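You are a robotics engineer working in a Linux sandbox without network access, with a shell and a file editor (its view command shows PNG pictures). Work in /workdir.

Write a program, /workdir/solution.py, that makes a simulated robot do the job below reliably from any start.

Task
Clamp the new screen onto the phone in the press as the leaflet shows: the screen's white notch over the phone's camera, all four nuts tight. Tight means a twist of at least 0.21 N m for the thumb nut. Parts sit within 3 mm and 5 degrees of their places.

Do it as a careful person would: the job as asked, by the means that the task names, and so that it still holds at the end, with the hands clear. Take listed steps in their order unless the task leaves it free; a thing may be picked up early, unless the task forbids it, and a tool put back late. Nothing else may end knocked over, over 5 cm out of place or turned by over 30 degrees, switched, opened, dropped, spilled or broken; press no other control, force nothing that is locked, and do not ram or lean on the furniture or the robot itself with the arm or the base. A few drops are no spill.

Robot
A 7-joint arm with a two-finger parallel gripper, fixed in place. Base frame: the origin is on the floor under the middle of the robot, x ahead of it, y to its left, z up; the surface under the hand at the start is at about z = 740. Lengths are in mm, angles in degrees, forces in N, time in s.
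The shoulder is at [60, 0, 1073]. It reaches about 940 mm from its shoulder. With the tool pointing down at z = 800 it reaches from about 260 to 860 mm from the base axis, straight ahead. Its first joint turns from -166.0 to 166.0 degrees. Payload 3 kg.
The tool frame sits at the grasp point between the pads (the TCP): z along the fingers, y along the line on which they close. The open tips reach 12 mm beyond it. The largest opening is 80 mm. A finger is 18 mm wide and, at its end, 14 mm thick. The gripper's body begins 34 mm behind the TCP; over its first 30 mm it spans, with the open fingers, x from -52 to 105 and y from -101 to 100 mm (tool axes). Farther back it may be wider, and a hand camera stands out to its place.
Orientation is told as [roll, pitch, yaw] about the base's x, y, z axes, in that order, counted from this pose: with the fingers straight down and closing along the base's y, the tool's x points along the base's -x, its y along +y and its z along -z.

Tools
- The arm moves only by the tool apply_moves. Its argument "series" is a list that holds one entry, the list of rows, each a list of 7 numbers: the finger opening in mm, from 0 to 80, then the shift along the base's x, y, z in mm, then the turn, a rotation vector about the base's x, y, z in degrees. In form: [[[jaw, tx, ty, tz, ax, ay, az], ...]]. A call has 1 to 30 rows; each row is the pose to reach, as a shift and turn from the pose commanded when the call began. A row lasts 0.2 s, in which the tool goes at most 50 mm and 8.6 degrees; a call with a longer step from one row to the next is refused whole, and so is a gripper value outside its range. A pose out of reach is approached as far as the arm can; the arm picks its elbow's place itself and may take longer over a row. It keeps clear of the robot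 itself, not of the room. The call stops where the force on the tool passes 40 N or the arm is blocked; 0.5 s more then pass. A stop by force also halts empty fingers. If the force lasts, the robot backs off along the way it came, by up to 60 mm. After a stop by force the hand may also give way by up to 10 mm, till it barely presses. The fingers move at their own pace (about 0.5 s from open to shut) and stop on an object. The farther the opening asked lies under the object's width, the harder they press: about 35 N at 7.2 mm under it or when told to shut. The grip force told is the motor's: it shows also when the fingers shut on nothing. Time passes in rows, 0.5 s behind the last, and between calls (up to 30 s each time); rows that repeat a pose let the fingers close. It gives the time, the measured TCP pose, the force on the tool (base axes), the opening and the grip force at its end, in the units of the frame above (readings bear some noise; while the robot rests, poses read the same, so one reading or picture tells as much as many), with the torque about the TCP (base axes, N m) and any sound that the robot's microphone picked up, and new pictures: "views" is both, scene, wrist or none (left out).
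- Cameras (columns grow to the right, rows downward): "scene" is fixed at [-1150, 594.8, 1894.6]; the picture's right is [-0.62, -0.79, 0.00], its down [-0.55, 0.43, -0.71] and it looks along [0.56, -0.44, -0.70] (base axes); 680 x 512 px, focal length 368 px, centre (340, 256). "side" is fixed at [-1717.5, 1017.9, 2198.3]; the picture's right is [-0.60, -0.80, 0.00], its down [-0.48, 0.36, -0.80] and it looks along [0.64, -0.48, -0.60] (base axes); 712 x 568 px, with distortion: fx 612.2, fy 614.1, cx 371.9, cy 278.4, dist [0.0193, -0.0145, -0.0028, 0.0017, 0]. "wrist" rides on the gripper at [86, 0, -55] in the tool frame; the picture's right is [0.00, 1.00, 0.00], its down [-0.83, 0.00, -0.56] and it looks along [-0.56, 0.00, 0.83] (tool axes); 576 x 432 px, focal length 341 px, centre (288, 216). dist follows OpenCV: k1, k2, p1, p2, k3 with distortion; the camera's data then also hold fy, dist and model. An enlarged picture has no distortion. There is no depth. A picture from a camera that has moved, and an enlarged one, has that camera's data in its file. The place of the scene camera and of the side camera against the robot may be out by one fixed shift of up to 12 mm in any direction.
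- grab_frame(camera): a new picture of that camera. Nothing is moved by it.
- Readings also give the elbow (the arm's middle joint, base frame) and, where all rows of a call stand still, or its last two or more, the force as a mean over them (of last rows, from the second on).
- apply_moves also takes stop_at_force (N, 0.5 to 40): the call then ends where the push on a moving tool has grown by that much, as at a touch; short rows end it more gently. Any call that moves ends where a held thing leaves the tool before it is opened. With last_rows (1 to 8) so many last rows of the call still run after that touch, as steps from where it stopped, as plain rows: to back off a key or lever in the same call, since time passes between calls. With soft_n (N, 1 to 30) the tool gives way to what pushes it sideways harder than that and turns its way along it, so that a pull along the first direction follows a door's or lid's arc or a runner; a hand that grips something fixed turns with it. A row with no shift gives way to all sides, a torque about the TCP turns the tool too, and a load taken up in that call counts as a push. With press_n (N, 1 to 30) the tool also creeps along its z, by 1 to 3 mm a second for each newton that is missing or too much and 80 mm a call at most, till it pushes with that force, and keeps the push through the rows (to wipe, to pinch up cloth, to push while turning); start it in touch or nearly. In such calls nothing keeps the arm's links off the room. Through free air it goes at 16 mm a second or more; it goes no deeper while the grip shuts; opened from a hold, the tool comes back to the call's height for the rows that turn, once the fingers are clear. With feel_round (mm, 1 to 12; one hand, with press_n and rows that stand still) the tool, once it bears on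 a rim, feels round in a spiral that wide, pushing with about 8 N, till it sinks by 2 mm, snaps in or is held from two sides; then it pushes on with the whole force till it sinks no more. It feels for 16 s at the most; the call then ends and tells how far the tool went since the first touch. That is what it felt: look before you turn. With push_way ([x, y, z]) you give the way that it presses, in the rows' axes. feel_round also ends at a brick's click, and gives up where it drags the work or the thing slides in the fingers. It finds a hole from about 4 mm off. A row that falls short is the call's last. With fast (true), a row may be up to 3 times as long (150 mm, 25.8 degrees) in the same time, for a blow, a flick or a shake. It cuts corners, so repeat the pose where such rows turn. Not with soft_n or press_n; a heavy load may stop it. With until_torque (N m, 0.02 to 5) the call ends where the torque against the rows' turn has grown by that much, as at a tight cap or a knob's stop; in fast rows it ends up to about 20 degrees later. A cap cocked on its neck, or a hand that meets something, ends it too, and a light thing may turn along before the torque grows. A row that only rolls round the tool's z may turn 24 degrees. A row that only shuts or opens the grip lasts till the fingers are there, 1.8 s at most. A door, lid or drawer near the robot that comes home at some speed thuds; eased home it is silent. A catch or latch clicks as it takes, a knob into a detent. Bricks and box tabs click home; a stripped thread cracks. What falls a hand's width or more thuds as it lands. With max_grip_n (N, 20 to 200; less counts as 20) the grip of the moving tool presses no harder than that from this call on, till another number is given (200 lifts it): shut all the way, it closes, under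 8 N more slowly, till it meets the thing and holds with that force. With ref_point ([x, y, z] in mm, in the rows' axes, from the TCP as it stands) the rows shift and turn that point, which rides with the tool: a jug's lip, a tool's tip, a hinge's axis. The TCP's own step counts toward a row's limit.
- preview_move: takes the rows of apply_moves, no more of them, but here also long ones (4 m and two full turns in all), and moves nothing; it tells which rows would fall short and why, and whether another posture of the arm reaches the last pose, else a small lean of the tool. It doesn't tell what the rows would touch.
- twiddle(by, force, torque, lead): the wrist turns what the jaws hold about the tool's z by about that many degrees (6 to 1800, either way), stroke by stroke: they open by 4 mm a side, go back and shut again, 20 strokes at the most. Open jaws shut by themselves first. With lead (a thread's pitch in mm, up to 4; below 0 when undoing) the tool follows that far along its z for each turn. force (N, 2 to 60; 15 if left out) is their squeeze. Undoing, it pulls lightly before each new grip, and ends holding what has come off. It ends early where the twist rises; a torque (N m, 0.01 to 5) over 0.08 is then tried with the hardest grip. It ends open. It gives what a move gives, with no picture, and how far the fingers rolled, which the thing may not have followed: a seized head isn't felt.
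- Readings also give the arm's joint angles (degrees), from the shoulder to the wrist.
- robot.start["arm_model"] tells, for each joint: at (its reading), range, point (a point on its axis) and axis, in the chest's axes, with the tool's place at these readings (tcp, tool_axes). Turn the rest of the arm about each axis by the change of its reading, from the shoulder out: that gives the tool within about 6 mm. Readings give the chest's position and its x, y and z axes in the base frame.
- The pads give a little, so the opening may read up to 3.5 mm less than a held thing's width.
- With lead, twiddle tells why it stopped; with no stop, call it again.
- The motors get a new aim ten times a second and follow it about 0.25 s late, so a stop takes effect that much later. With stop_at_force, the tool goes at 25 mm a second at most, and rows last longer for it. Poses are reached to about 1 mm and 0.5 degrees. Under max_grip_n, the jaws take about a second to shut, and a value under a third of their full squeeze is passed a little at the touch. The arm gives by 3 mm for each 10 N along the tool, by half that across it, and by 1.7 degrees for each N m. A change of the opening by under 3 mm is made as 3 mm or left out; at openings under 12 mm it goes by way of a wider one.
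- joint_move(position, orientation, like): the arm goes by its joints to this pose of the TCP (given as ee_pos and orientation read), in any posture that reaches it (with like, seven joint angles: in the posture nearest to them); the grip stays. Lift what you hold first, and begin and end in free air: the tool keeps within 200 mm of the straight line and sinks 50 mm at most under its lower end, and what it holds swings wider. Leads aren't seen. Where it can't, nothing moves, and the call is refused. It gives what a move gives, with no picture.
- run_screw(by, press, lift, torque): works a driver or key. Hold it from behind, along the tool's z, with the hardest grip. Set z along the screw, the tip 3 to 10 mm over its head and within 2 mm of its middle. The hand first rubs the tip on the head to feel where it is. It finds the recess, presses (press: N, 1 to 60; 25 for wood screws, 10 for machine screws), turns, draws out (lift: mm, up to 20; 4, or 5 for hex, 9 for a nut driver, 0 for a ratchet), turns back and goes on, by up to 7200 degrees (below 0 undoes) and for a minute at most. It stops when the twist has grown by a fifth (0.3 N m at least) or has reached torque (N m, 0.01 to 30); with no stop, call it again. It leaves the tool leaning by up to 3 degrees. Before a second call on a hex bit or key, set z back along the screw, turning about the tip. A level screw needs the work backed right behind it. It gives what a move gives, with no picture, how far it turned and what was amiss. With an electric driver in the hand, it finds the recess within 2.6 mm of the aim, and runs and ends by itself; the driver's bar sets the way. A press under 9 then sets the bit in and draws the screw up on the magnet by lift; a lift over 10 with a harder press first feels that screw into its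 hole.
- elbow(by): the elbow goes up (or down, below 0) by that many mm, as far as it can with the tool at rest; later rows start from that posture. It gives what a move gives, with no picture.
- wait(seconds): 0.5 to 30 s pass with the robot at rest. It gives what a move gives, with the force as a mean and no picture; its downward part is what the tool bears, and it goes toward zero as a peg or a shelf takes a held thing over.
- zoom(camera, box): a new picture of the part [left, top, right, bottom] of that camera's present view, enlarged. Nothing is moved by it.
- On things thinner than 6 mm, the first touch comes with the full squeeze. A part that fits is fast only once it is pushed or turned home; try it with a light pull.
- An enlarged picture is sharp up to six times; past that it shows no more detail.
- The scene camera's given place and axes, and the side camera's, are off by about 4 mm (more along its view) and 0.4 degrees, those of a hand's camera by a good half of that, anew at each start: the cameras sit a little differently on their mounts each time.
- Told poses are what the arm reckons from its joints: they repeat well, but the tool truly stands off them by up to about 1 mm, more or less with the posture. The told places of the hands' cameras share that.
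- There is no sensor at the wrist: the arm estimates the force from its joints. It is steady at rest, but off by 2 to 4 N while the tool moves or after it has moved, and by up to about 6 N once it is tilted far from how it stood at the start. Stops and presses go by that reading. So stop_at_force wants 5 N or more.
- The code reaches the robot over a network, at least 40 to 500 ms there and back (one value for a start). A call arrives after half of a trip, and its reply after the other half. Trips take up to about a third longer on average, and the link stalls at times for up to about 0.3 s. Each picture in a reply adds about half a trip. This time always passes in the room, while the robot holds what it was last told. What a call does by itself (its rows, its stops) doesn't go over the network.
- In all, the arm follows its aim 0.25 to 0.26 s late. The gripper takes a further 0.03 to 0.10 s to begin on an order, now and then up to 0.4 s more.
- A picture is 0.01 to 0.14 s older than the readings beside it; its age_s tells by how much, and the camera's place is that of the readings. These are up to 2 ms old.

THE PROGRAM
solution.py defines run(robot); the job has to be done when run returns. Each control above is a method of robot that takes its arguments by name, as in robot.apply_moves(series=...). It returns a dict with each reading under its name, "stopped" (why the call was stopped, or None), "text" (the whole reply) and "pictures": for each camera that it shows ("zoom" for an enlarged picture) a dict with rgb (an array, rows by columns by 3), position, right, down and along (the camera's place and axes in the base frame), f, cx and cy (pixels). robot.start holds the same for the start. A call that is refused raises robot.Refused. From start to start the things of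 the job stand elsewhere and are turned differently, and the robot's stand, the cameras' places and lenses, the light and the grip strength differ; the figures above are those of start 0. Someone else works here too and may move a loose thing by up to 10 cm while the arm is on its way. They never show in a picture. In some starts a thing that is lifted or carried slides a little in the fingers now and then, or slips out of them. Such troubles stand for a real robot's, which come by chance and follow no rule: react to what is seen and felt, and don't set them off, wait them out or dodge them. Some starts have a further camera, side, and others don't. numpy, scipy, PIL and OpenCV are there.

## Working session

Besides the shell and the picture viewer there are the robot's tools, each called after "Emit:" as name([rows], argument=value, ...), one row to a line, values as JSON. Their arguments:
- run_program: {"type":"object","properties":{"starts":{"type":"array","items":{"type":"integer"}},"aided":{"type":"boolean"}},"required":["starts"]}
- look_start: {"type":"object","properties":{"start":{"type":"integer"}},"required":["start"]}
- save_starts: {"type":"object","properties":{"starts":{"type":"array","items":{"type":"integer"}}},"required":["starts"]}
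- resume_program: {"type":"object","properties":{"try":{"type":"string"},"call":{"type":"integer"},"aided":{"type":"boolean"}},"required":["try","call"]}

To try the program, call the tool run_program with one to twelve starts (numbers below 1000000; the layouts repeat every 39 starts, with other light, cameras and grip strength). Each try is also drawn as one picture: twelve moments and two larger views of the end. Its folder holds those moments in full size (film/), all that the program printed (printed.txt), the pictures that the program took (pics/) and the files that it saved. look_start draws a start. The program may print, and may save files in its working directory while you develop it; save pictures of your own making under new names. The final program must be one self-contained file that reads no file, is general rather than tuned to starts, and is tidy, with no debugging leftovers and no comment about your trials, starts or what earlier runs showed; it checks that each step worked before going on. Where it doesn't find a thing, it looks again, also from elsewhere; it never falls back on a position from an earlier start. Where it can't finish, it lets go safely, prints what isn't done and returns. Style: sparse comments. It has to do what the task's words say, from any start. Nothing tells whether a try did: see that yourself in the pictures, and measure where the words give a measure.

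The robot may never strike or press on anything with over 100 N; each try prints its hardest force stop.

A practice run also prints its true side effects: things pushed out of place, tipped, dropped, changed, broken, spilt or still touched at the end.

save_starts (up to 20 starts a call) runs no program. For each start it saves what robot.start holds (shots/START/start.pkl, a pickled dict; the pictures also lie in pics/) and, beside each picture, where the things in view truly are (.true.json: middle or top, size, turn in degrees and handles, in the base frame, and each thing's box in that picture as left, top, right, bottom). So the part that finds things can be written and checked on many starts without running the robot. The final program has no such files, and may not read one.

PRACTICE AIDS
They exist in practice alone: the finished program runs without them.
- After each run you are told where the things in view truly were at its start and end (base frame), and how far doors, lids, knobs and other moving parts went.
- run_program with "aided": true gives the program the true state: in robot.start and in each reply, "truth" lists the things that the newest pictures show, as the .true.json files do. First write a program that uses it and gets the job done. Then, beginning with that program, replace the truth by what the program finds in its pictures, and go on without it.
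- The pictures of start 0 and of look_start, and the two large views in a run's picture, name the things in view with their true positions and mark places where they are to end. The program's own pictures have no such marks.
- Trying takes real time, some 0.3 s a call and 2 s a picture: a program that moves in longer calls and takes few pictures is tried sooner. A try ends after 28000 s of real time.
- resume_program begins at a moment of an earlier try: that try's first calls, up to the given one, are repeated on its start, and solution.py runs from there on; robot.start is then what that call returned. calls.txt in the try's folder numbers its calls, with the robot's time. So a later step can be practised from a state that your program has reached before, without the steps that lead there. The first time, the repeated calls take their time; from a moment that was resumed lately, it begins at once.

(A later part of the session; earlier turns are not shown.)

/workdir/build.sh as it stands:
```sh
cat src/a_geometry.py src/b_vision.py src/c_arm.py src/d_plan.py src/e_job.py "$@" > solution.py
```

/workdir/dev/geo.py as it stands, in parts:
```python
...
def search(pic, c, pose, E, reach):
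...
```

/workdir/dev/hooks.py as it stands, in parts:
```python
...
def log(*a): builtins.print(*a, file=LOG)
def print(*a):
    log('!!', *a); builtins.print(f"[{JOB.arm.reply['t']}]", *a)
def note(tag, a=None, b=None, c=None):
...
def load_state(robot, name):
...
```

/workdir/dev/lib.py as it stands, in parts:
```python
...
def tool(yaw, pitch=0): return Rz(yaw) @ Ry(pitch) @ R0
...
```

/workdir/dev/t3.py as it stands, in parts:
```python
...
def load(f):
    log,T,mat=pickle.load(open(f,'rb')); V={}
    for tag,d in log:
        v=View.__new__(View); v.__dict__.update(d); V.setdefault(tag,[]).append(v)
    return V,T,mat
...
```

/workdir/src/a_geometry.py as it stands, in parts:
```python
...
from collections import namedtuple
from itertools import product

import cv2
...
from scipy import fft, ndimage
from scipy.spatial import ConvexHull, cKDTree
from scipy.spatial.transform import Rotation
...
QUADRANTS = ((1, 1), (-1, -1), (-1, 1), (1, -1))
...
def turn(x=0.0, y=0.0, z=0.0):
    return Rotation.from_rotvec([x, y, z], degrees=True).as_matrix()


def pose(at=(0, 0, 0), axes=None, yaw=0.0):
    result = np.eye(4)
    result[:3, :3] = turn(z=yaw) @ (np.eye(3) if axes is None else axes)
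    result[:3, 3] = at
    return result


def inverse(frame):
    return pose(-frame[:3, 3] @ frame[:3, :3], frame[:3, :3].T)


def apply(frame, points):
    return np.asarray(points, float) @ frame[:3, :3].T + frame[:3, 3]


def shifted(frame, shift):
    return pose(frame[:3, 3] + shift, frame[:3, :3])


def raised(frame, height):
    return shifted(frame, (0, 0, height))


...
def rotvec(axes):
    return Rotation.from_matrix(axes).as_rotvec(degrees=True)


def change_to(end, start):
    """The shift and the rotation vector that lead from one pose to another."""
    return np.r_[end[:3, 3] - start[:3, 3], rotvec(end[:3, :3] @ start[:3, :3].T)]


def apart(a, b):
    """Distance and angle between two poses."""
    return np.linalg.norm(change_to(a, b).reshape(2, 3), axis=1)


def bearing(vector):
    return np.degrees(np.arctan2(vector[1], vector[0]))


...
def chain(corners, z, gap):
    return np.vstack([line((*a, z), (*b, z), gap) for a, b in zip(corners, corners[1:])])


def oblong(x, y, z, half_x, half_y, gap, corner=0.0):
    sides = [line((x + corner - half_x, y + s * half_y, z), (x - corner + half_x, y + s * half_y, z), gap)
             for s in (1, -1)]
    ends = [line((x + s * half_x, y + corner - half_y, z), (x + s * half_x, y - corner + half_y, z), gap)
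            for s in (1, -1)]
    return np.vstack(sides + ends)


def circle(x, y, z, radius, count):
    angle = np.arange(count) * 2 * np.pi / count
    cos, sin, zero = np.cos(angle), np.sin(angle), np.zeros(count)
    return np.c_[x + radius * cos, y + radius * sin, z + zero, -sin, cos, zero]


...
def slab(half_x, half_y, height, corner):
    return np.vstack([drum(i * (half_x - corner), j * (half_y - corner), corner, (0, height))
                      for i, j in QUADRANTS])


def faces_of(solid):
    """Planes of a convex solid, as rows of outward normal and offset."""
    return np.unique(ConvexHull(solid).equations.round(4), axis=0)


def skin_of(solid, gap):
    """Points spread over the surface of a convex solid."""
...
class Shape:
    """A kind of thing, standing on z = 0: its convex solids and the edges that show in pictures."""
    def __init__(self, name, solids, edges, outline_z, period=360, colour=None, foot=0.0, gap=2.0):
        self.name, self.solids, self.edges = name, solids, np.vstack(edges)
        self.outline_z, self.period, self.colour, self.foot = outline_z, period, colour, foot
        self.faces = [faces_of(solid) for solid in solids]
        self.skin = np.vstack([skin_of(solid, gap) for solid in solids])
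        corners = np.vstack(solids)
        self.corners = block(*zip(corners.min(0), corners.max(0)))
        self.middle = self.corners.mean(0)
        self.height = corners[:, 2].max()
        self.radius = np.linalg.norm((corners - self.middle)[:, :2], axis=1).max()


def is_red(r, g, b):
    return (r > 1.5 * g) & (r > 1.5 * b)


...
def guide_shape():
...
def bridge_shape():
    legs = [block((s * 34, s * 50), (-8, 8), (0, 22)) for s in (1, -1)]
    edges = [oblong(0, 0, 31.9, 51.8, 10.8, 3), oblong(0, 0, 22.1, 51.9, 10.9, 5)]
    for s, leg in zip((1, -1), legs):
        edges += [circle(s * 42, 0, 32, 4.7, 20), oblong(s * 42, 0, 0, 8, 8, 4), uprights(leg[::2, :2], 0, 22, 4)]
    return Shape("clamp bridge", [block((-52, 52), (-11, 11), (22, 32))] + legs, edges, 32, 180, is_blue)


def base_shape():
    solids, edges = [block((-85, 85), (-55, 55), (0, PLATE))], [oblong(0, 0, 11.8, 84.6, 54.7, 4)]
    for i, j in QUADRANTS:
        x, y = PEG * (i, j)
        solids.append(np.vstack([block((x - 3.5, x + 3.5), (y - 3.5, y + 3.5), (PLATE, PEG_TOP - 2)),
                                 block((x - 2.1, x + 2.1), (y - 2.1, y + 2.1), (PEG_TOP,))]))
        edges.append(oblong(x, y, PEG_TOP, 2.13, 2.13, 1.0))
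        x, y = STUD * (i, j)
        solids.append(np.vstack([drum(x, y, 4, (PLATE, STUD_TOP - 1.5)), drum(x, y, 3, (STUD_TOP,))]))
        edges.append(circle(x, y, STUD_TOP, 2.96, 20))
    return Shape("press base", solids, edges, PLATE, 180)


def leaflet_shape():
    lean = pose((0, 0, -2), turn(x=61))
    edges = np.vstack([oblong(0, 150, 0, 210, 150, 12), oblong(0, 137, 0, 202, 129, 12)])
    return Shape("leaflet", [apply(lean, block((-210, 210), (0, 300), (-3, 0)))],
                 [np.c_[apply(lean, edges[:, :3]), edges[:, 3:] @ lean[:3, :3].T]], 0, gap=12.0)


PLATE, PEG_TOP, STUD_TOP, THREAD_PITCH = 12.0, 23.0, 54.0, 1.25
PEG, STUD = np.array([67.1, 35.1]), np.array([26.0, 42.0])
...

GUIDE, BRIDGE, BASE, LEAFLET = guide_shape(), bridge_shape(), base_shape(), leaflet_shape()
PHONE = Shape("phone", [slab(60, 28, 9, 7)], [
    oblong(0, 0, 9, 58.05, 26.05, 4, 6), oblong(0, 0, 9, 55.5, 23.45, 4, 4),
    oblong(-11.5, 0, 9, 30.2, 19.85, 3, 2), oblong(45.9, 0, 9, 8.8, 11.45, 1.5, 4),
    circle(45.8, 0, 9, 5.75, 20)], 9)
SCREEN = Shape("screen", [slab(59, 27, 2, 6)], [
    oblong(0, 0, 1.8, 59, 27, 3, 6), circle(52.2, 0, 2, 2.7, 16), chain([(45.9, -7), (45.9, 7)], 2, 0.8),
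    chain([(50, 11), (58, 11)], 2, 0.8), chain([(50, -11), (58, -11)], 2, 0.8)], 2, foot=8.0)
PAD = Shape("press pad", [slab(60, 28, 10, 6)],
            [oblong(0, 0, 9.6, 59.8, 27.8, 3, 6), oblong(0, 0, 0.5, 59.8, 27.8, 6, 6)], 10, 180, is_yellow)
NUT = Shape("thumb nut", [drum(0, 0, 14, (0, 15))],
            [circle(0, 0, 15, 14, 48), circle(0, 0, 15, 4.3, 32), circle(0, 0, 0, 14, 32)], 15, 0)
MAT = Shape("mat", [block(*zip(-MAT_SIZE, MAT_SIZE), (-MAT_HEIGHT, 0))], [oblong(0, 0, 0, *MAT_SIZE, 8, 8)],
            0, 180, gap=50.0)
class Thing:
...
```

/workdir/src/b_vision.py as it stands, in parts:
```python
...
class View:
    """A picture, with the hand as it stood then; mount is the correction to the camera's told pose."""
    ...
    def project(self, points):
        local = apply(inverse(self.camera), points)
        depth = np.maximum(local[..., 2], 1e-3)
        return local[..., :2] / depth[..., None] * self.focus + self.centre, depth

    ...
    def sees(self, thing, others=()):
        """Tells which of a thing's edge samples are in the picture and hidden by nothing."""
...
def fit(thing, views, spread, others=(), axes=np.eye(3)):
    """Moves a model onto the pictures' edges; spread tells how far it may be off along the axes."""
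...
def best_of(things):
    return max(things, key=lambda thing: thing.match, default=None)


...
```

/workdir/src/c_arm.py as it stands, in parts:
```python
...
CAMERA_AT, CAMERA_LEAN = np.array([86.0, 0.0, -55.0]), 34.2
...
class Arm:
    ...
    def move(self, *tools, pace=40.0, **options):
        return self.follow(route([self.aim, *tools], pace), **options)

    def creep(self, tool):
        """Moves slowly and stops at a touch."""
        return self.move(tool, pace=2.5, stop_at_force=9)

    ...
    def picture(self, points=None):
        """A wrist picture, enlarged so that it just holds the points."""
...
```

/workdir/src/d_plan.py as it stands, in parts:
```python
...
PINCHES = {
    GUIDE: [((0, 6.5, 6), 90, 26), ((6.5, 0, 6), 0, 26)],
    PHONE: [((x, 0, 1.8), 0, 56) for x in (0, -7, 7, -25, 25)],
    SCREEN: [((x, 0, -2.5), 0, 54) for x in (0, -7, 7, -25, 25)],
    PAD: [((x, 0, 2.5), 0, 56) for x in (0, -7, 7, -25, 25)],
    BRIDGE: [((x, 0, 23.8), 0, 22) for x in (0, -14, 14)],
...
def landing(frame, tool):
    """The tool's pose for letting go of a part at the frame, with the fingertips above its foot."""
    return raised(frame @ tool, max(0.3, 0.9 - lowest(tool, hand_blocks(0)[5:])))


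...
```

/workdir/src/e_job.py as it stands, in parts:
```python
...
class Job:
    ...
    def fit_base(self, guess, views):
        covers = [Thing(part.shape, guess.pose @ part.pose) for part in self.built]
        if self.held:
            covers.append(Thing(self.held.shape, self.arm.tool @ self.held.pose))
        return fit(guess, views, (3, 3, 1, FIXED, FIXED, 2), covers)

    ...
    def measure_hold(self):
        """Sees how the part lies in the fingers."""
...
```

```bash
cd /workdir; cat > dev/rec.py <<'E'
import sys,pickle,time,glob,re,json,os
exec(''.join(open(f'src/{f}.py').read() for f in ('a_geometry','b_vision','c_arm','d_plan','e_job')))
np.set_printoptions(precision=2,suppress=True,legacy='1.25') if np.__version__>='2' else np.set_printoptions(precision=2,suppress=True)
SHAPES = {s.name: s for s in (GUIDE, PHONE, SCREEN, PAD, BRIDGE, NUT, BASE, MAT, LEAFLET)}
NOM=pose(CAMERA_AT, turn(y=-CAMERA_LEAN) @ turn(z=90))
def draw(view, things, others=(), s=2, col=(0,255,0)):
    im=cv2.resize(view.rgb[...,::-1],None,fx=s,fy=s,interpolation=cv2.INTER_CUBIC)
    for t in things:
        P=apply(t.pose,t.shape.edges[view.sees(t,others),:3])
        for u in view.project(P)[0]: cv2.circle(im,tuple(np.round(((u+.5)*s-.5)*8).astype(int).tolist()),9,col,-1,16,3)
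    return im
def state(run,n):
    d=pickle.load(open(f'runs/{run}/state{n}.pkl','rb')); g=lambda x: x and Thing(SHAPES[x[0]], x[1], x[2])
    return dict(d, base=g(d['base']), mat=g(d['mat']), leaflet=g(d['leaflet']), built=list(map(g,d['built'])), loose=list(map(g,d['loose'])))
def zoom(run,k,jaw,mount):
    f=sorted(glob.glob(f'runs/{run}/pics/*_zoom.png'),key=lambda f:int(f.split('/')[-1].split('_')[0]))[k-1]
    p=json.load(open(f[:-3]+'json')); p['rgb']=cv2.imread(f)[...,::-1].copy()
    v=View(p,np.eye(4),jaw,mount); v.tool=v.told@inverse(NOM); return v
def vec(s): return np.array(s.split(),float)
def records(run):
    n=0; shape=None
    for l in open(f'runs/{run}/log.txt'):
        if l.startswith('saved state'): n=int(re.search(r'state(\d+)',l).group(1))
        m=re.match(r'\S+ PLAN (.*) cost',l)
        if m: shape=SHAPES[m.group(1)]
        m=re.match(r'\S+\s+(\w+): match (\S+) at \[(.*?)\] moved \[(.*?)\] \[(.*?)\] (?:err \[(.*?)\] yaw (\S+) tilt (\S+))? ?#(\d+)',l)
        if m and m.group(6): yield dict(tag=m.group(1),n=n,shape=shape,match=float(m.group(2)),at=vec(m.group(3)),moved=vec(m.group(4)),rot=vec(m.group(5)),true=vec(m.group(3))-vec(m.group(6)),yaw=float(m.group(7)),tilt=float(m.group(8)),k=int(m.group(9)))
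RUNS=[f.split('/')[1] for f in sorted(glob.glob('runs/014_*'))]
E
cat > dev/u1.py <<'E'
exec(open('dev/rec.py').read())
S=SHAPES[sys.argv[1]]; ims=[]; E=[]
for run in RUNS:
    R=list(records(run)); mount=state(run,0)['mount']
    for i,r in enumerate(R):
        if r['tag']=='held' and r['shape'] is S and r['tilt']<3 and i+1<len(R) and R[i+1]['tag']=='base':
            v=zoom(run,r['k'],PINCHES[S][0][2]-1,mount)
            g=Thing(S,pose(r['true']+(0,0,1),yaw=r['yaw'])@pose(-S.middle))
            s=g
            for _ in range(2): s=best_of(fit(s,[v],sp,axes=v.tool[:3,:3]) for sp in ((1,1,1,1,1,1),(2,2,2,3,3,3)))
            b=R[i+1]; eb=b['at']-b['true'] if b['match']>.7 else np.array([0,0,.7])
            e=(s.middle-r['true']-eb)@v.tool[:3,:3]; E.append(e)
            if S not in (GUIDE,BRIDGE): print(run,r['k'],f'{s.match:.2f}',e,rotvec(s.pose[:3,:3]@g.pose[:3,:3].T)@v.tool[:3,:3])
            ims.append(draw(v,[s],s=1.5))
print(np.mean(E,0),np.std(E,0),len(E))
cv2.imwrite('tmp/m.png',np.vstack([np.hstack(ims[k:k+2]) for k in (0,2)]))
E
for s in "corner guide" "clamp bridge" "thumb nut" phone screen "press pad"; do echo $s; python3 dev/u1.py "$s"; done
```

```text
corner guide
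[ 0.07 -0.03 -0.38] [0.47 0.48 0.38] 47
clamp bridge
[ 0.61 -0.47  0.81] [2.64 1.56 1.66] 9
thumb nut
014_start15 61 0.85 [-0.26 -0.08 -0.19] [ 0.45 -0.01 -0.  ]
014_start19 58 0.87 [ 0.07 -0.01  0.24] [ 0.02 -0.03 -0.  ]
014_start2 71 0.83 [-0.06  0.42 -0.34] [-0.03  0.33 -0.  ]
014_start22 70 0.73 [-0.39 -0.45  0.36] [ 0.13 -0.14 -0.  ]
014_start23 60 0.86 [ 0.12  0.12 -0.58] [-0.11 -0.84  0.  ]
014_start23 66 0.86 [0.26 0.61 0.4 ] [ 1.03  0.08 -0.01]
[-0.04  0.1  -0.02] [0.22 0.34 0.37] 6
phone
014_start0 33 1.00 [ 1.    0.17 -0.15] [-0.26 -0.31 -0.3 ]
014_start15 36 1.00 [ 0.52  0.32 -0.39] [0.1  0.01 0.43]
014_start16 48 1.00 [-0.39 -0.04 -0.08] [ 0.14 -0.29 -0.2 ]
014_start19 33 1.00 [ 0.48 -0.2  -0.63] [-0.21 -0.02  0.76]
014_start2 46 1.00 [ 0.45  0.19 -0.42] [-0.37 -0.27 -0.49]
014_start22 33 1.00 [ 0.34 -0.72 -0.48] [0.02 0.32 0.35]
014_start23 33 1.00 [ 0.86  0.31 -0.39] [-0.01 -0.01  0.08]
014_start5 33 1.00 [-1.14  0.09 -0.7 ] [-0.11 -0.1  -0.24]
014_start9 41 1.00 [ 0.99 -0.02 -1.14] [-0.06 -0.09 -0.6 ]
[ 0.35  0.01 -0.49] [0.66 0.3  0.3 ] 9
screen
014_start0 40 1.00 [ 0.72 -0.6  -1.46] [ 0.54 -1.44 -0.19]
014_start15 41 1.00 [ 0.27  0.31 -1.62] [1.44 0.11 0.13]
014_start16 53 0.93 [ 0.83  0.21 -2.  ] [-0.22  0.4  -0.38]
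014_start16 58 1.00 [ 1.25  0.17 -1.81] [-1.28 -0.34 -0.34]
014_start16 63 0.93 [ 0.99  0.53 -1.54] [ 0.72  0.25 -0.48]
014_start19 38 0.94 [ 0.55  0.34 -0.96] [-0.49  0.26 -0.15]
014_start2 51 0.99 [ 0.98 -0.05 -1.64] [ 0.63 -0.97 -0.19]
014_start22 38 1.00 [ 0.22 -0.49 -1.78] [-0.17 -0.96 -0.13]
014_start23 38 0.96 [ 0.5  -0.07 -2.  ] [0.57 0.64 0.91]
014_start5 38 1.00 [ 0.38  0.35 -2.31] [ 1.74 -0.74  0.36]
[ 0.67  0.07 -1.71] [0.32 0.35 0.35] 10
press pad
014_start15 46 1.00 [-0.66 -0.38  2.42] [-0.88 -0.2   0.53]
014_start16 68 0.80 [-0.96  0.39  2.71] [-0.25  0.01 -0.65]
014_start16 70 0.85 [-1.05 -0.22  2.48] [ 0.43 -0.44 -0.33]
014_start16 72 0.94 [-1.27 -0.15  2.98] [ 0.43 -0.83 -0.63]
014_start19 43 0.84 [-1.21  0.19  3.17] [ 0.26  0.05 -0.03]
014_start2 56 1.00 [-1.22 -0.24  2.93] [0.05 0.51 0.  ]
014_start22 43 1.00 [-1.03 -0.9   2.47] [-0.25  0.37  0.32]
014_start23 43 0.82 [2.65 0.59 2.85] [-0.16  0.    0.74]
[-0.59 -0.09  2.75] [1.24 0.44 0.26] 8
```

View /workdir/tmp/m.png

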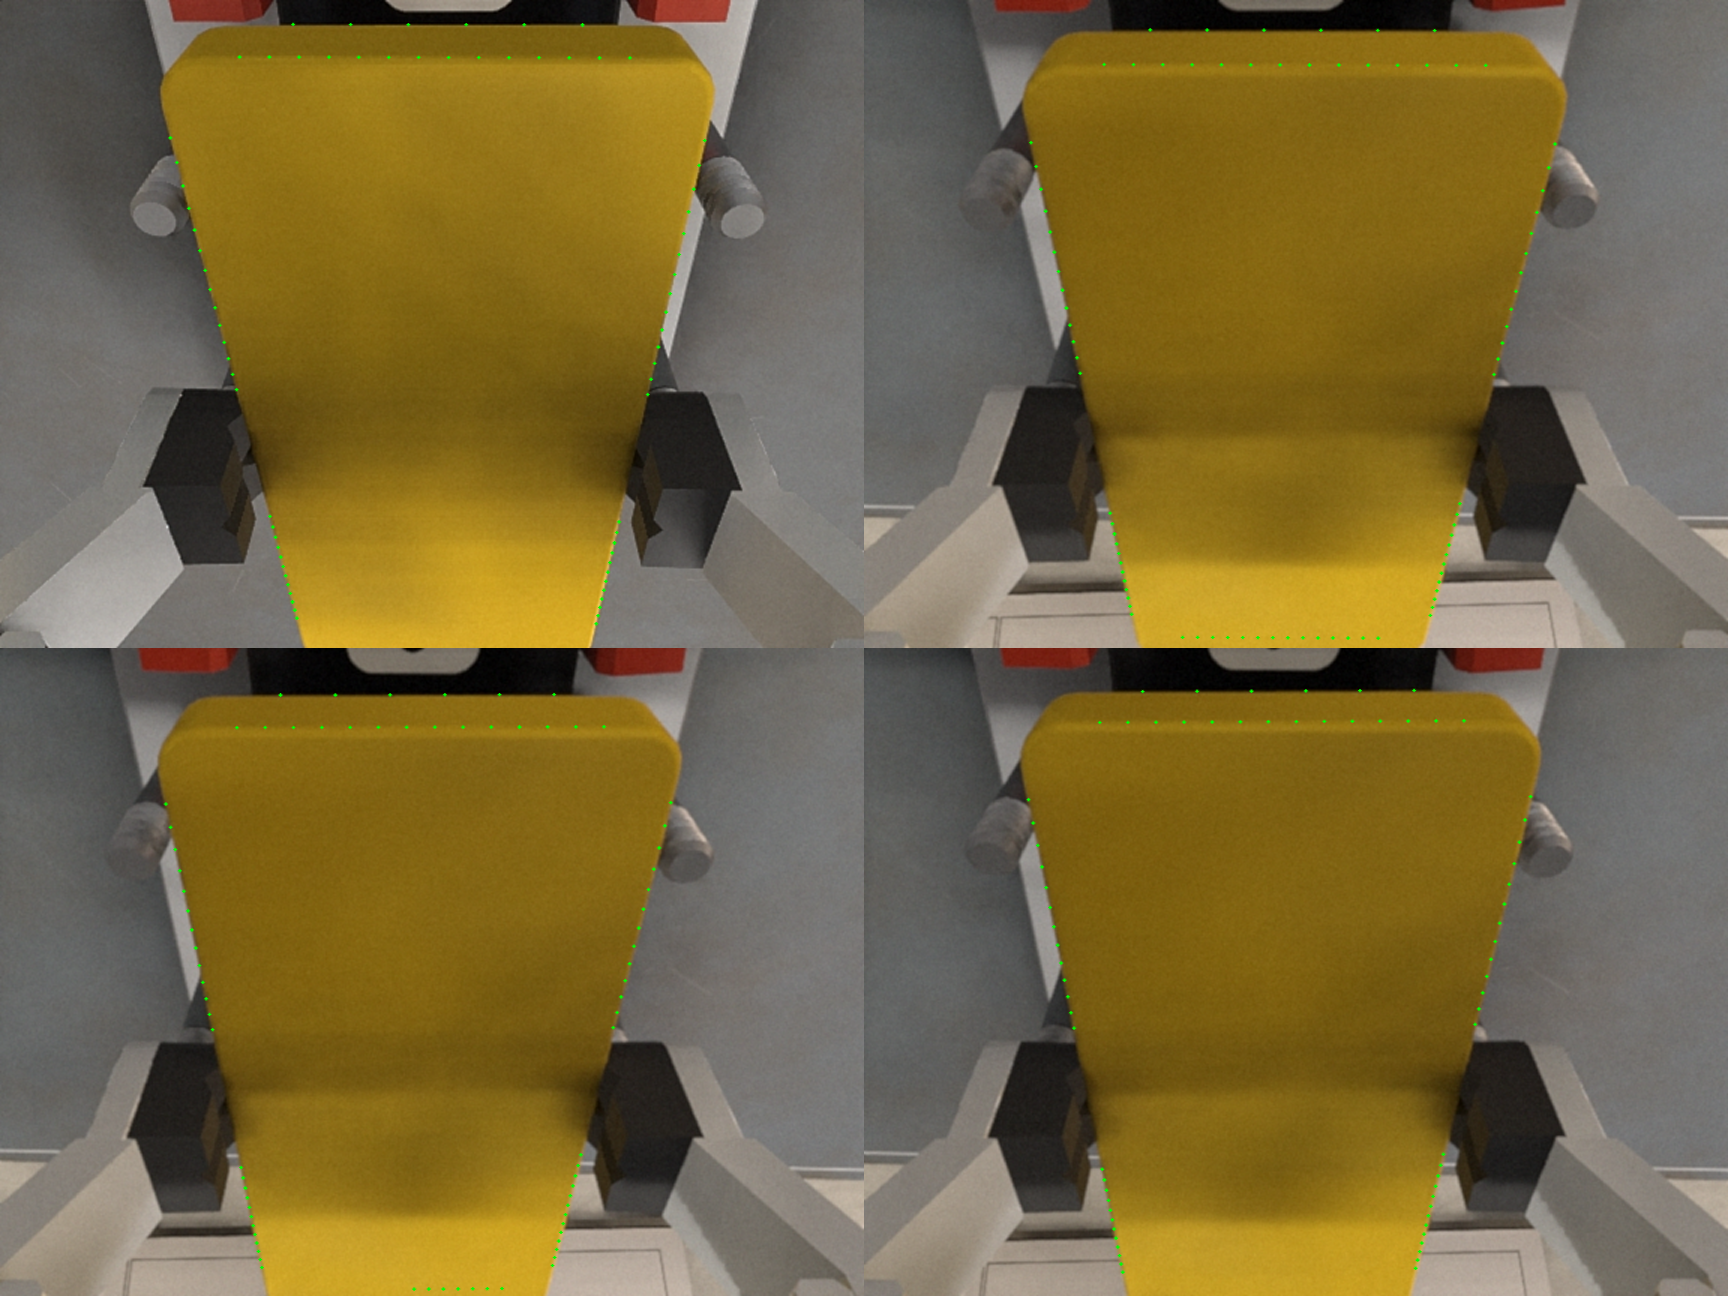

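```bash
cd /workdir; python3 dev/u1.py screen >/dev/null; python3 - <<'E'
import cv2,numpy as np
im=cv2.imread('/workdir/tmp/m.png'); im=(255*(im/255.)**0.55).astype(np.uint8)
cv2.imwrite('/workdir/tmp/m.png',np.vstack([im[:330],im[648:978]]))
E
```

```text
(no output)
```

View /workdir/tmp/m.png

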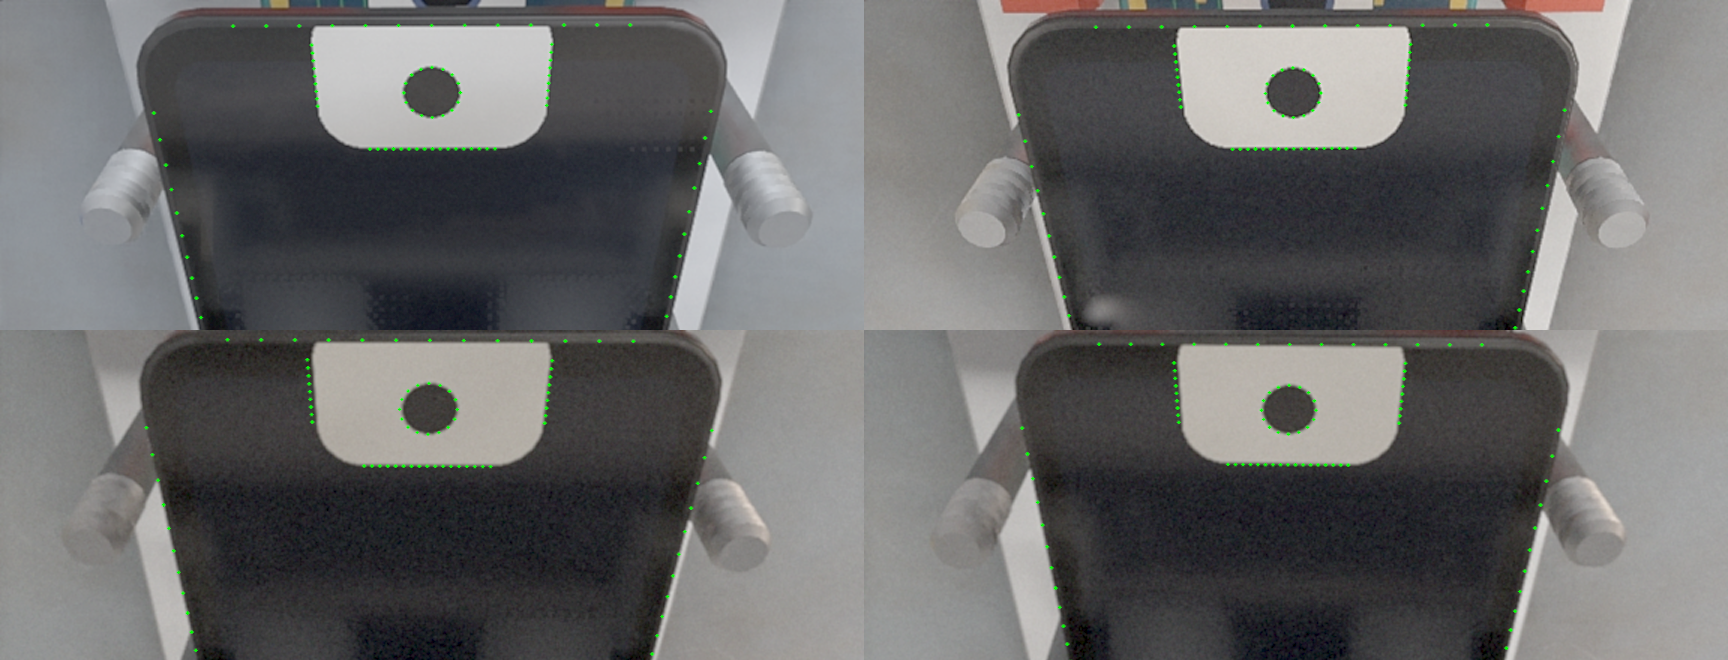

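```bash
cd /workdir; python3 - <<'E'
import re
p='src/a_geometry.py'; s=open(p).read()
s=s.replace("from itertools import product\n","from functools import cached_property\nfrom itertools import product\n")
s=s.replace("import ConvexHull, cKDTree","import ConvexHull")
s=s.replace("""        self.outline_z, self.period, self.colour, self.foot = outline_z, period, colour, foot
        self.faces = [faces_of(solid) for solid in solids]
        self.skin = np.vstack([skin_of(solid, gap) for solid in solids])
""","""        self.outline_z, self.period, self.colour, self.foot, self.gap = outline_z, period, colour, foot, gap
        self.faces = [faces_of(solid) for solid in solids]
""")
s=s.replace("""        self.radius = np.linalg.norm((corners - self.middle)[:, :2], axis=1).max()
""","""        self.radius = np.linalg.norm((corners - self.middle)[:, :2], axis=1).max()

    @cached_property
    def skin(self):
        return np.vstack([skin_of(solid, self.gap) for solid in self.solids])
""")
s=s.replace("""SCREEN = Shape("screen", [slab(59, 27, 2, 6)], [
    oblong(0, 0, 1.8, 59, 27, 3, 6), circle(52.2, 0, 2, 2.7, 16), chain([(45.9, -7), (45.9, 7)], 2, 0.8),
    chain([(50, 11), (58, 11)], 2, 0.8), chain([(50, -11), (58, -11)], 2, 0.8)], 2, foot=8.0)
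PAD = Shape("press pad", [slab(60, 28, 10, 6)],
            [oblong(0, 0, 9.6, 59.8, 27.8, 3, 6), oblong(0, 0, 0.5, 59.8, 27.8, 6, 6)], 10, 180, is_yellow)
""","""SCREEN = Shape("screen", [slab(60, 28, 2, 7)], [
    oblong(0, 0, 1.3, 60, 28, 3, 7), circle(52.2, 0, 2, 2.7, 16), chain([(45.9, -7), (45.9, 7)], 2, 0.8),
    chain([(50, 11), (59, 11), (59, -11), (50, -11)], 2, 0.8)], 1.5, foot=8.0)
""")
s=s.replace('''def base_shape():''','''def pad_shape(width):
    return Shape("press pad", [slab(60, width / 2, 10, 7)],
                 [oblong(0, 0, z, 59.8, width / 2 - 0.2, 3, 7) for z in (0.5, 9.6)], 10, 180, is_yellow)


def base_shape():''')
s=s.replace("GUIDE, BRIDGE, BASE, LEAFLET = guide_shape(), bridge_shape(), base_shape(), leaflet_shape()","GUIDE, PAD, BRIDGE, BASE, LEAFLET = guide_shape(), pad_shape(56), bridge_shape(), base_shape(), leaflet_shape()")
open(p,'w').write(s)
p='dev/u1.py'; s=open(p).read()
s=s.replace("            g=Thing(S,pose","            L=open(f'runs/{run}/log.txt').read(); w=float(re.findall(r'gripped:.* w (\\S+)',L[:L.index(f\" #{r['k']}\\n\")])[-1])\n            g=Thing(pad_shape(w) if S is PAD else S,pose").replace("print(run,r['k'],","print(run,r['k'],w,")
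open(p,'w').write(s)
E
for s in screen "press pad"; do echo $s; python3 dev/u1.py "$s"; done; grep -n "106\.\|104\.\|105\." runs/014_start24/calls.txt
```

```text
screen
014_start0 40 53.1 1.00 [ 0.84 -0.62 -0.52] [ 0.52 -0.25 -0.18]
014_start15 41 53.2 0.99 [-0.09  0.42 -0.69] [0.58 0.29 0.1 ]
014_start16 53 53.1 1.00 [-0.1   0.47 -0.56] [ 0.41 -0.01 -0.4 ]
014_start16 58 52.9 1.00 [ 0.46  0.1  -0.4 ] [-1.72 -0.58 -0.09]
014_start16 63 53.1 0.99 [ 0.08  0.61 -0.1 ] [ 1.22 -0.18 -0.25]
014_start19 38 53.0 1.00 [ 0.26  0.14 -0.18] [0.11 0.4  0.02]
014_start2 51 53.0 1.00 [ 0.76 -0.01 -0.47] [ 1.4  -0.34 -0.37]
014_start22 38 53.3 1.00 [ 0.31 -0.42 -0.84] [ 0.06  0.23 -0.19]
014_start23 38 52.8 1.00 [ 0.11  0.26 -1.41] [0.36 0.49 0.67]
014_start5 38 53.0 1.00 [ 0.01  0.2  -1.  ] [ 0.04 -0.11  0.59]
[ 0.26  0.11 -0.62] [0.32 0.36 0.37] 10
press pad
014_start15 46 53.6 1.00 [ 0.38 -0.31 -0.07] [0.   0.16 0.72]
014_start16 68 53.3 0.95 [ 0.28  0.26 -0.49] [-0.19  0.02 -0.65]
014_start16 70 53.3 0.97 [ 0.23 -0.38 -0.75] [ 0.21 -0.46 -0.31]
014_start16 72 53.3 0.99 [ 0.   -0.33 -0.3 ] [-0.03 -0.87 -0.62]
014_start19 43 53.0 1.00 [ 0.24  0.27 -0.48] [ 0.21 -0.1  -0.01]
014_start2 56 52.6 1.00 [ 0.28 -0.24 -0.99] [ 0.17  0.34 -0.04]
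014_start22 43 53.5 1.00 [ 0.19 -0.95 -0.43] [-0.14  0.3   0.31]
014_start23 43 52.6 1.00 [ 0.96  0.64 -1.2 ] [-0.01 -0.04  0.74]
[ 0.32 -0.13 -0.59] [0.26 0.46 0.35] 8
48:48 106.5 s apply_moves
49:49 106.8 s zoom
```

```bash
cd /workdir; cat > dev/h6.py <<'E'

def run(robot):
    job = load_state(robot, '/workdir/runs/014_start24/state1.pkl'); arm = job.arm
    arm.jaw = 0.0; job.held_width = arm.width
    w = pose((422.17, 555.76, 820.75), yaw=156) @ pose(-GUIDE.middle)
    job.held = Thing(GUIDE, inverse(arm.tool) @ w)
    seats = [pose((*(PEG - 6.5) * way, PLATE), yaw=bearing(way) - 45) for way in QUADRANTS]
    seat = min(seats, key=lambda s: apart(job.base.pose @ s, w)[0])
    at = lambda h: raised(job.base.pose @ seat @ inverse(job.held.pose), h - seat[2, 3])
    def txt(): return ' | '.join(l for l in arm.reply['text'].split('\n') if l.split(':')[0] not in ('t', 'ee_pos', 'orientation', 'torque', 'gripper_width', 'stopped', 'elbow', 'chest position', 'chest axes', 'force', 'grasp_force', 'joint angles', 'mean force'))[:250]
    for mode in ('f20', 'soft', 'feel'):
        for off in ((0, 0), (1, 0), (-1, 0), (0, 1), (0, -1), (2, 2)):
            arm.move(at(STUD_TOP + 10), pace=10.0); job.measure_hold()
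            b = job.fit_base(job.base, [arm.picture(job.base.corners)]); d = change_to(b.pose, job.base.pose); job.base = b
            goal = landing(b.pose @ seat, inverse(job.held.pose)); o = b.pose[:3, :3] @ (*off, 0)
            arm.move(shifted(at(PEG_TOP + 3), o), pace=15.0); t = arm.reply['t']
            if mode == 'f20': arm.move(shifted(raised(goal, -1.5), o), pace=2.5, stop_at_force=20)
            if mode == 'soft': arm.move(shifted(raised(goal, -1.5), o), pace=1.0, stop_at_force=15, soft_n=3)
            if mode == 'feel':
                arm.creep(shifted(raised(goal, -1.5), o))
                if arm.tool[2, 3] > goal[2, 3] + 1.5:
                    arm.note(robot.apply_moves(series=[[[0, 0, 0, 0, 0, 0, 0]] * 2], press_n=8, feel_round=3, push_way=[0, 0, -1]))
            log(mode, off, 'basemoved', d[[0, 1, 5]], 'end', (arm.tool - goal)[:3, 3] @ b.pose[:3, :3], 'F', np.array(arm.reply['force']) @ b.pose[:3, :3], f"{arm.reply['t'] - t:.1f}s", (arm.reply['stopped'] or '')[:60], txt())
            arm.move(raised(arm.tool, 14), pace=4.0)
E
sh build.sh dev/hooks.py dev/h6.py
```

```text
(no output)
```

Emit:
resume_program(try="014_start24", call=48)

```text
start 24: the program ran to its end; ended at 279 s after 113 calls; force stops 0; side effects: sp guide0 is still touched; picture: runs/015_start24/film.png
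truly, at the start (base frame, mm): press base middle [472.0, 602.0, 773.0], turned 66.0 degrees; corner guide middle [433.0, 341.0, 756.0], turned 100.0 degrees; corner guide middle [172.0, 694.0, 756.0], turned -25.0 degrees; corner guide middle [296.0, 418.0, 756.0], turned 42.0 degrees; corner guide middle [128.0, 734.0, 756.0], turned 54.0 degrees; screenless phone middle [331.0, 806.0, 750.0], turned -30.0 degrees; new screen middle [308.0, 654.0, 755.0], turned -45.0 degrees; rubber press pad middle [524.0, 235.0, 751.0], turned 116.0 degrees; clamp bridge middle [540.0, 389.0, 762.0], turned 141.0 degrees; clamp bridge middle [693.0, 407.0, 762.0], turned -113.0 degrees; thumb nut middle [599.0, 159.0, 753.0], turned 85.0 degrees; thumb nut middle [726.0, 301.0, 753.0], turned -116.0 degrees; thumb nut middle [803.0, 345.0, 753.0], turned 2.0 degrees; thumb nut middle [652.0, 126.0, 753.0], turned 75.0 degrees
truly, at the end (base frame, mm): press base middle [471.0, 602.0, 773.0], turned 66.0 degrees; corner guide middle [420.0, 559.0, 782.0], turned 156.0 degrees; corner guide middle [172.0, 694.0, 756.0], turned -25.0 degrees; corner guide middle [473.0, 535.0, 768.0], turned -114.0 degrees; corner guide middle [128.0, 734.0, 756.0], turned 54.0 degrees; screenless phone middle [331.0, 806.0, 750.0], turned -30.0 degrees; new screen middle [308.0, 654.0, 755.0], turned -45.0 degrees; rubber press pad middle [524.0, 235.0, 751.0], turned 116.0 degrees; clamp bridge middle [540.0, 389.0, 762.0], turned 141.0 degrees; clamp bridge middle [693.0, 407.0, 762.0], turned -113.0 degrees; thumb nut middle [599.0, 159.0, 753.0], turned 85.0 degrees; thumb nut middle [726.0, 301.0, 753.0], turned -116.0 degrees; thumb nut middle [803.0, 345.0, 753.0], turned 2.0 degrees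; thumb nut middle [652.0, 126.0, 753.0], turned 75.0 degrees; grey work mat middle [460.0, 502.0, 747.0], turned -45.0 degrees; screen press leaflet middle [689.0, 710.0, 873.0], turned -43.0 degrees
```

```bash
cd /workdir; d=$(ls -d runs/* | tail -1); grep -v "held:" $d/log.txt | cut -c1-330; grep "held:" $d/log.txt | cut -c50-120 | tail -8
```

```text
['stopped', 'text', '3.47 times; it has an f, cx and cy of its own', 'pictures']
f20 (0, 0) basemoved [0.17 0.74 0.01] end [ 0.29 -0.33  8.46] F [-0.25  0.55  2.8 ] 2.5s stopped in row 8: the force on the tool changed by as much a joints allow a turn about the tool's z of: [160.0, -230.0] | stopped in row 8: the force on the tool changed by as much as was asked; the commanded pose now lies on the row's line,
f20 (1, 0) basemoved [-0.06  0.18  0.07] end [ 1.04 -0.11  9.57] F [ 0.08 -0.18 -0.7 ] 2.4s stopped in row 8: the force on the tool changed by as much a joints allow a turn about the tool's z of: [160.0, -230.0] | stopped in row 8: the force on the tool changed by as much as was asked; the commanded pose now lies on the row's li
f20 (-1, 0) basemoved [-0.25 -0.69  0.04] end [-0.27 -0.2   0.42] F [2.65 0.2  4.  ] 2.4s  joints allow a turn about the tool's z of: [160.0, -230.0]
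f20 (0, 1) basemoved [-0.06 -0.13  0.03] end [0.13 0.62 8.42] F [0.21 0.75 0.9 ] 2.7s stopped in row 8: the force on the tool changed by as much a joints allow a turn about the tool's z of: [160.0, -230.0] | stopped in row 8: the force on the tool changed by as much as was asked; the commanded pose now lies on the row's line, as
f20 (0, -1) basemoved [-0.21 -0.04  0.04] end [ 0.25 -0.55  7.92] F [-0.07  1.39  0.2 ] 2.7s stopped in row 8: the force on the tool changed by as much a joints allow a turn about the tool's z of: [160.0, -230.0] | stopped in row 8: the force on the tool changed by as much as was asked; the commanded pose now lies on the row's l
f20 (2, 2) basemoved [ 0.35  0.08 -0.02] end [1.55 1.58 9.46] F [-0.71  0.12 -0.3 ] 2.4s stopped in row 8: the force on the tool changed by as much a joints allow a turn about the tool's z of: [160.0, -230.0] | stopped in row 8: the force on the tool changed by as much as was asked; the commanded pose now lies on the row's line,
soft (0, 0) basemoved [-0.2  -0.13  0.04] end [ 0.08 -0.23 -0.2 ] F [0.96 0.54 3.5 ] 4.1s  joints allow a turn about the tool's z of: [160.0, -230.0]
soft (1, 0) basemoved [ 0.48  0.89 -0.01] end [-0.79 -0.55  0.31] F [ 3.08 -1.26  3.3 ] 4.1s  joints allow a turn about the tool's z of: [160.0, -230.0]
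soft (-1, 0) basemoved [-0.34 -0.63 -0.05] end [-0.27 -0.23 -0.08] F [1.79 0.9  1.2 ] 4.1s  joints allow a turn about the tool's z of: [160.0, -230.0]
soft (0, 1) basemoved [-0.23 -0.24  0.01] end [-0.17  0.41 -0.23] F [-0.13 -2.9   2.3 ] 4.1s  joints allow a turn about the tool's z of: [160.0, -230.0]
soft (0, -1) basemoved [-0.23  0.2  -0.08] end [ 0.16 -0.43 -0.33] F [-0.65  0.48  3.3 ] 4.2s  joints allow a turn about the tool's z of: [160.0, -230.0]
soft (2, 2) basemoved [-0.09 -0.04  0.06] end [ 2.23  2.08 10.17] F [-0.23 -0.21  1.  ] 3.5s stopped in row 14: the force on the tool changed by as much  joints allow a turn about the tool's z of: [160.0, -230.0] | stopped in row 14: the force on the tool changed by as much as was asked; the commanded pose now lies on the row's 
feel (0, 0) basemoved [ 0.62  0.72 -0.13] end [-0.89  0.11  0.3 ] F [ 0.77 -0.75  0.8 ] 5.2s stopped in row 2: it sank and bears again, or is held from t joints allow a turn about the tool's z of: [160.0, -230.0] | the tool went since the first touch: [-0.6, -1.3, -9.5] | stopped in row 2: it sank and bears again, or is held fro
feel (1, 0) basemoved [ 0.21  0.14 -0.05] end [-0.93 -0.22  0.51] F [0.18 0.08 2.  ] 5.1s stopped in row 2: it sank and bears again, or is held from t joints allow a turn about the tool's z of: [160.0, -230.0] | the tool went since the first touch: [-1.0, -1.3, -9.8] | stopped in row 2: it sank and bears again, or is held from t
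feel (-1, 0) basemoved [-0.24 -0.32  0.05] end [-0.88 -0.22 -0.15] F [-0.54  0.96  3.3 ] 2.3s  joints allow a turn about the tool's z of: [160.0, -230.0]
feel (0, 1) basemoved [-0.42 -0.64  0.18] end [ 0.2   0.43 -0.11] F [-0.63 -0.06  1.6 ] 5.0s stopped in row 2: it sank and bears again, or is held from t joints allow a turn about the tool's z of: [160.0, -230.0] | the tool went since the first touch: [0.0, -0.2, -8.4] | stopped in row 2: it sank and bears again, or is held from
feel (0, -1) basemoved [ 0.48  0.73 -0.17] end [-0.62 -0.63  0.16] F [-0.31 -2.    2.9 ] 5.0s stopped in row 2: it sank and bears again, or is held from t joints allow a turn about the tool's z of: [160.0, -230.0] | the tool went since the first touch: [-0.9, -0.3, -9.0] | stopped in row 2: it sank and bears again, or is held fr
feel (2, 2) basemoved [0.09 0.11 0.05] end [-0.9   0.06  0.08] F [-0.22 -0.98  1.  ] 8.2s stopped in row 2: it sank and bears again, or is held from t joints allow a turn about the tool's z of: [160.0, -230.0] | the tool went since the first touch: [0.3, -3.1, -10.9] | stopped in row 2: it sank and bears again, or is held from t
] moved [ 0.19  0.34 -0.1 ] [ 0.07 -0.02  0.09]  #21
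] moved [-0.36  0.01  0.53] [ 0.01 -0.15 -0.07]  #23
] moved [-0.09 -0.21 -0.32] [-0.05  0.15  0.12]  #25
] moved [0.48 0.02 0.15] [ 0.1  -0.16 -0.1 ]  #27
] moved [-0.28 -0.32 -0.36] [ 0.03 -0.05  0.06]  #29
] moved [0.09 0.24 0.33] [-0.07 -0.05 -0.03]  #31
] moved [ 0.26 -0.18  0.35] [0.03 0.04 0.  ]  #33
] moved [-0.23  0.07 -0.06] [-0.04  0.15 -0.01]  #35
```

```bash
cd /workdir; cat > dev/u2.py <<'E'
exec(open('dev/rec.py').read())
ims=[]
def dark(r,g,b):
    top=np.maximum(np.maximum(r,g),b); return top<0.5*np.median(top)
def teal(r,g,b): return (b>1.55*r)&(g>1.35*r)&(b<1.9*g)
for run,k in (('014_start0',46),('014_start0',47),('014_start1',38),('014_start23',64),('014_start16',47),('014_start5',36),('014_start9',34),('014_start22',69),('014_start15',39)):
    v=zoom(run,k,80,np.eye(4)); c=v.rgb.astype(float).transpose(2,0,1); o=np.full(v.rgb.shape,128,np.uint8)
    for f,col in ((teal,(255,255,0)),(dark,(0,0,0)),(is_red,(0,0,255)),(is_blue,(255,0,0)),(is_yellow,(0,255,255))): o[f(*c)]=col
    ims.append(cv2.resize(np.hstack([v.rgb[...,::-1],o]),None,fx=.5,fy=.5,interpolation=cv2.INTER_AREA))
cv2.imwrite('tmp/m.png',np.vstack([np.hstack(ims[k:k+3]) for k in (0,3,6)]))
E
python3 dev/u2.py
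```

```text
(no output)
```

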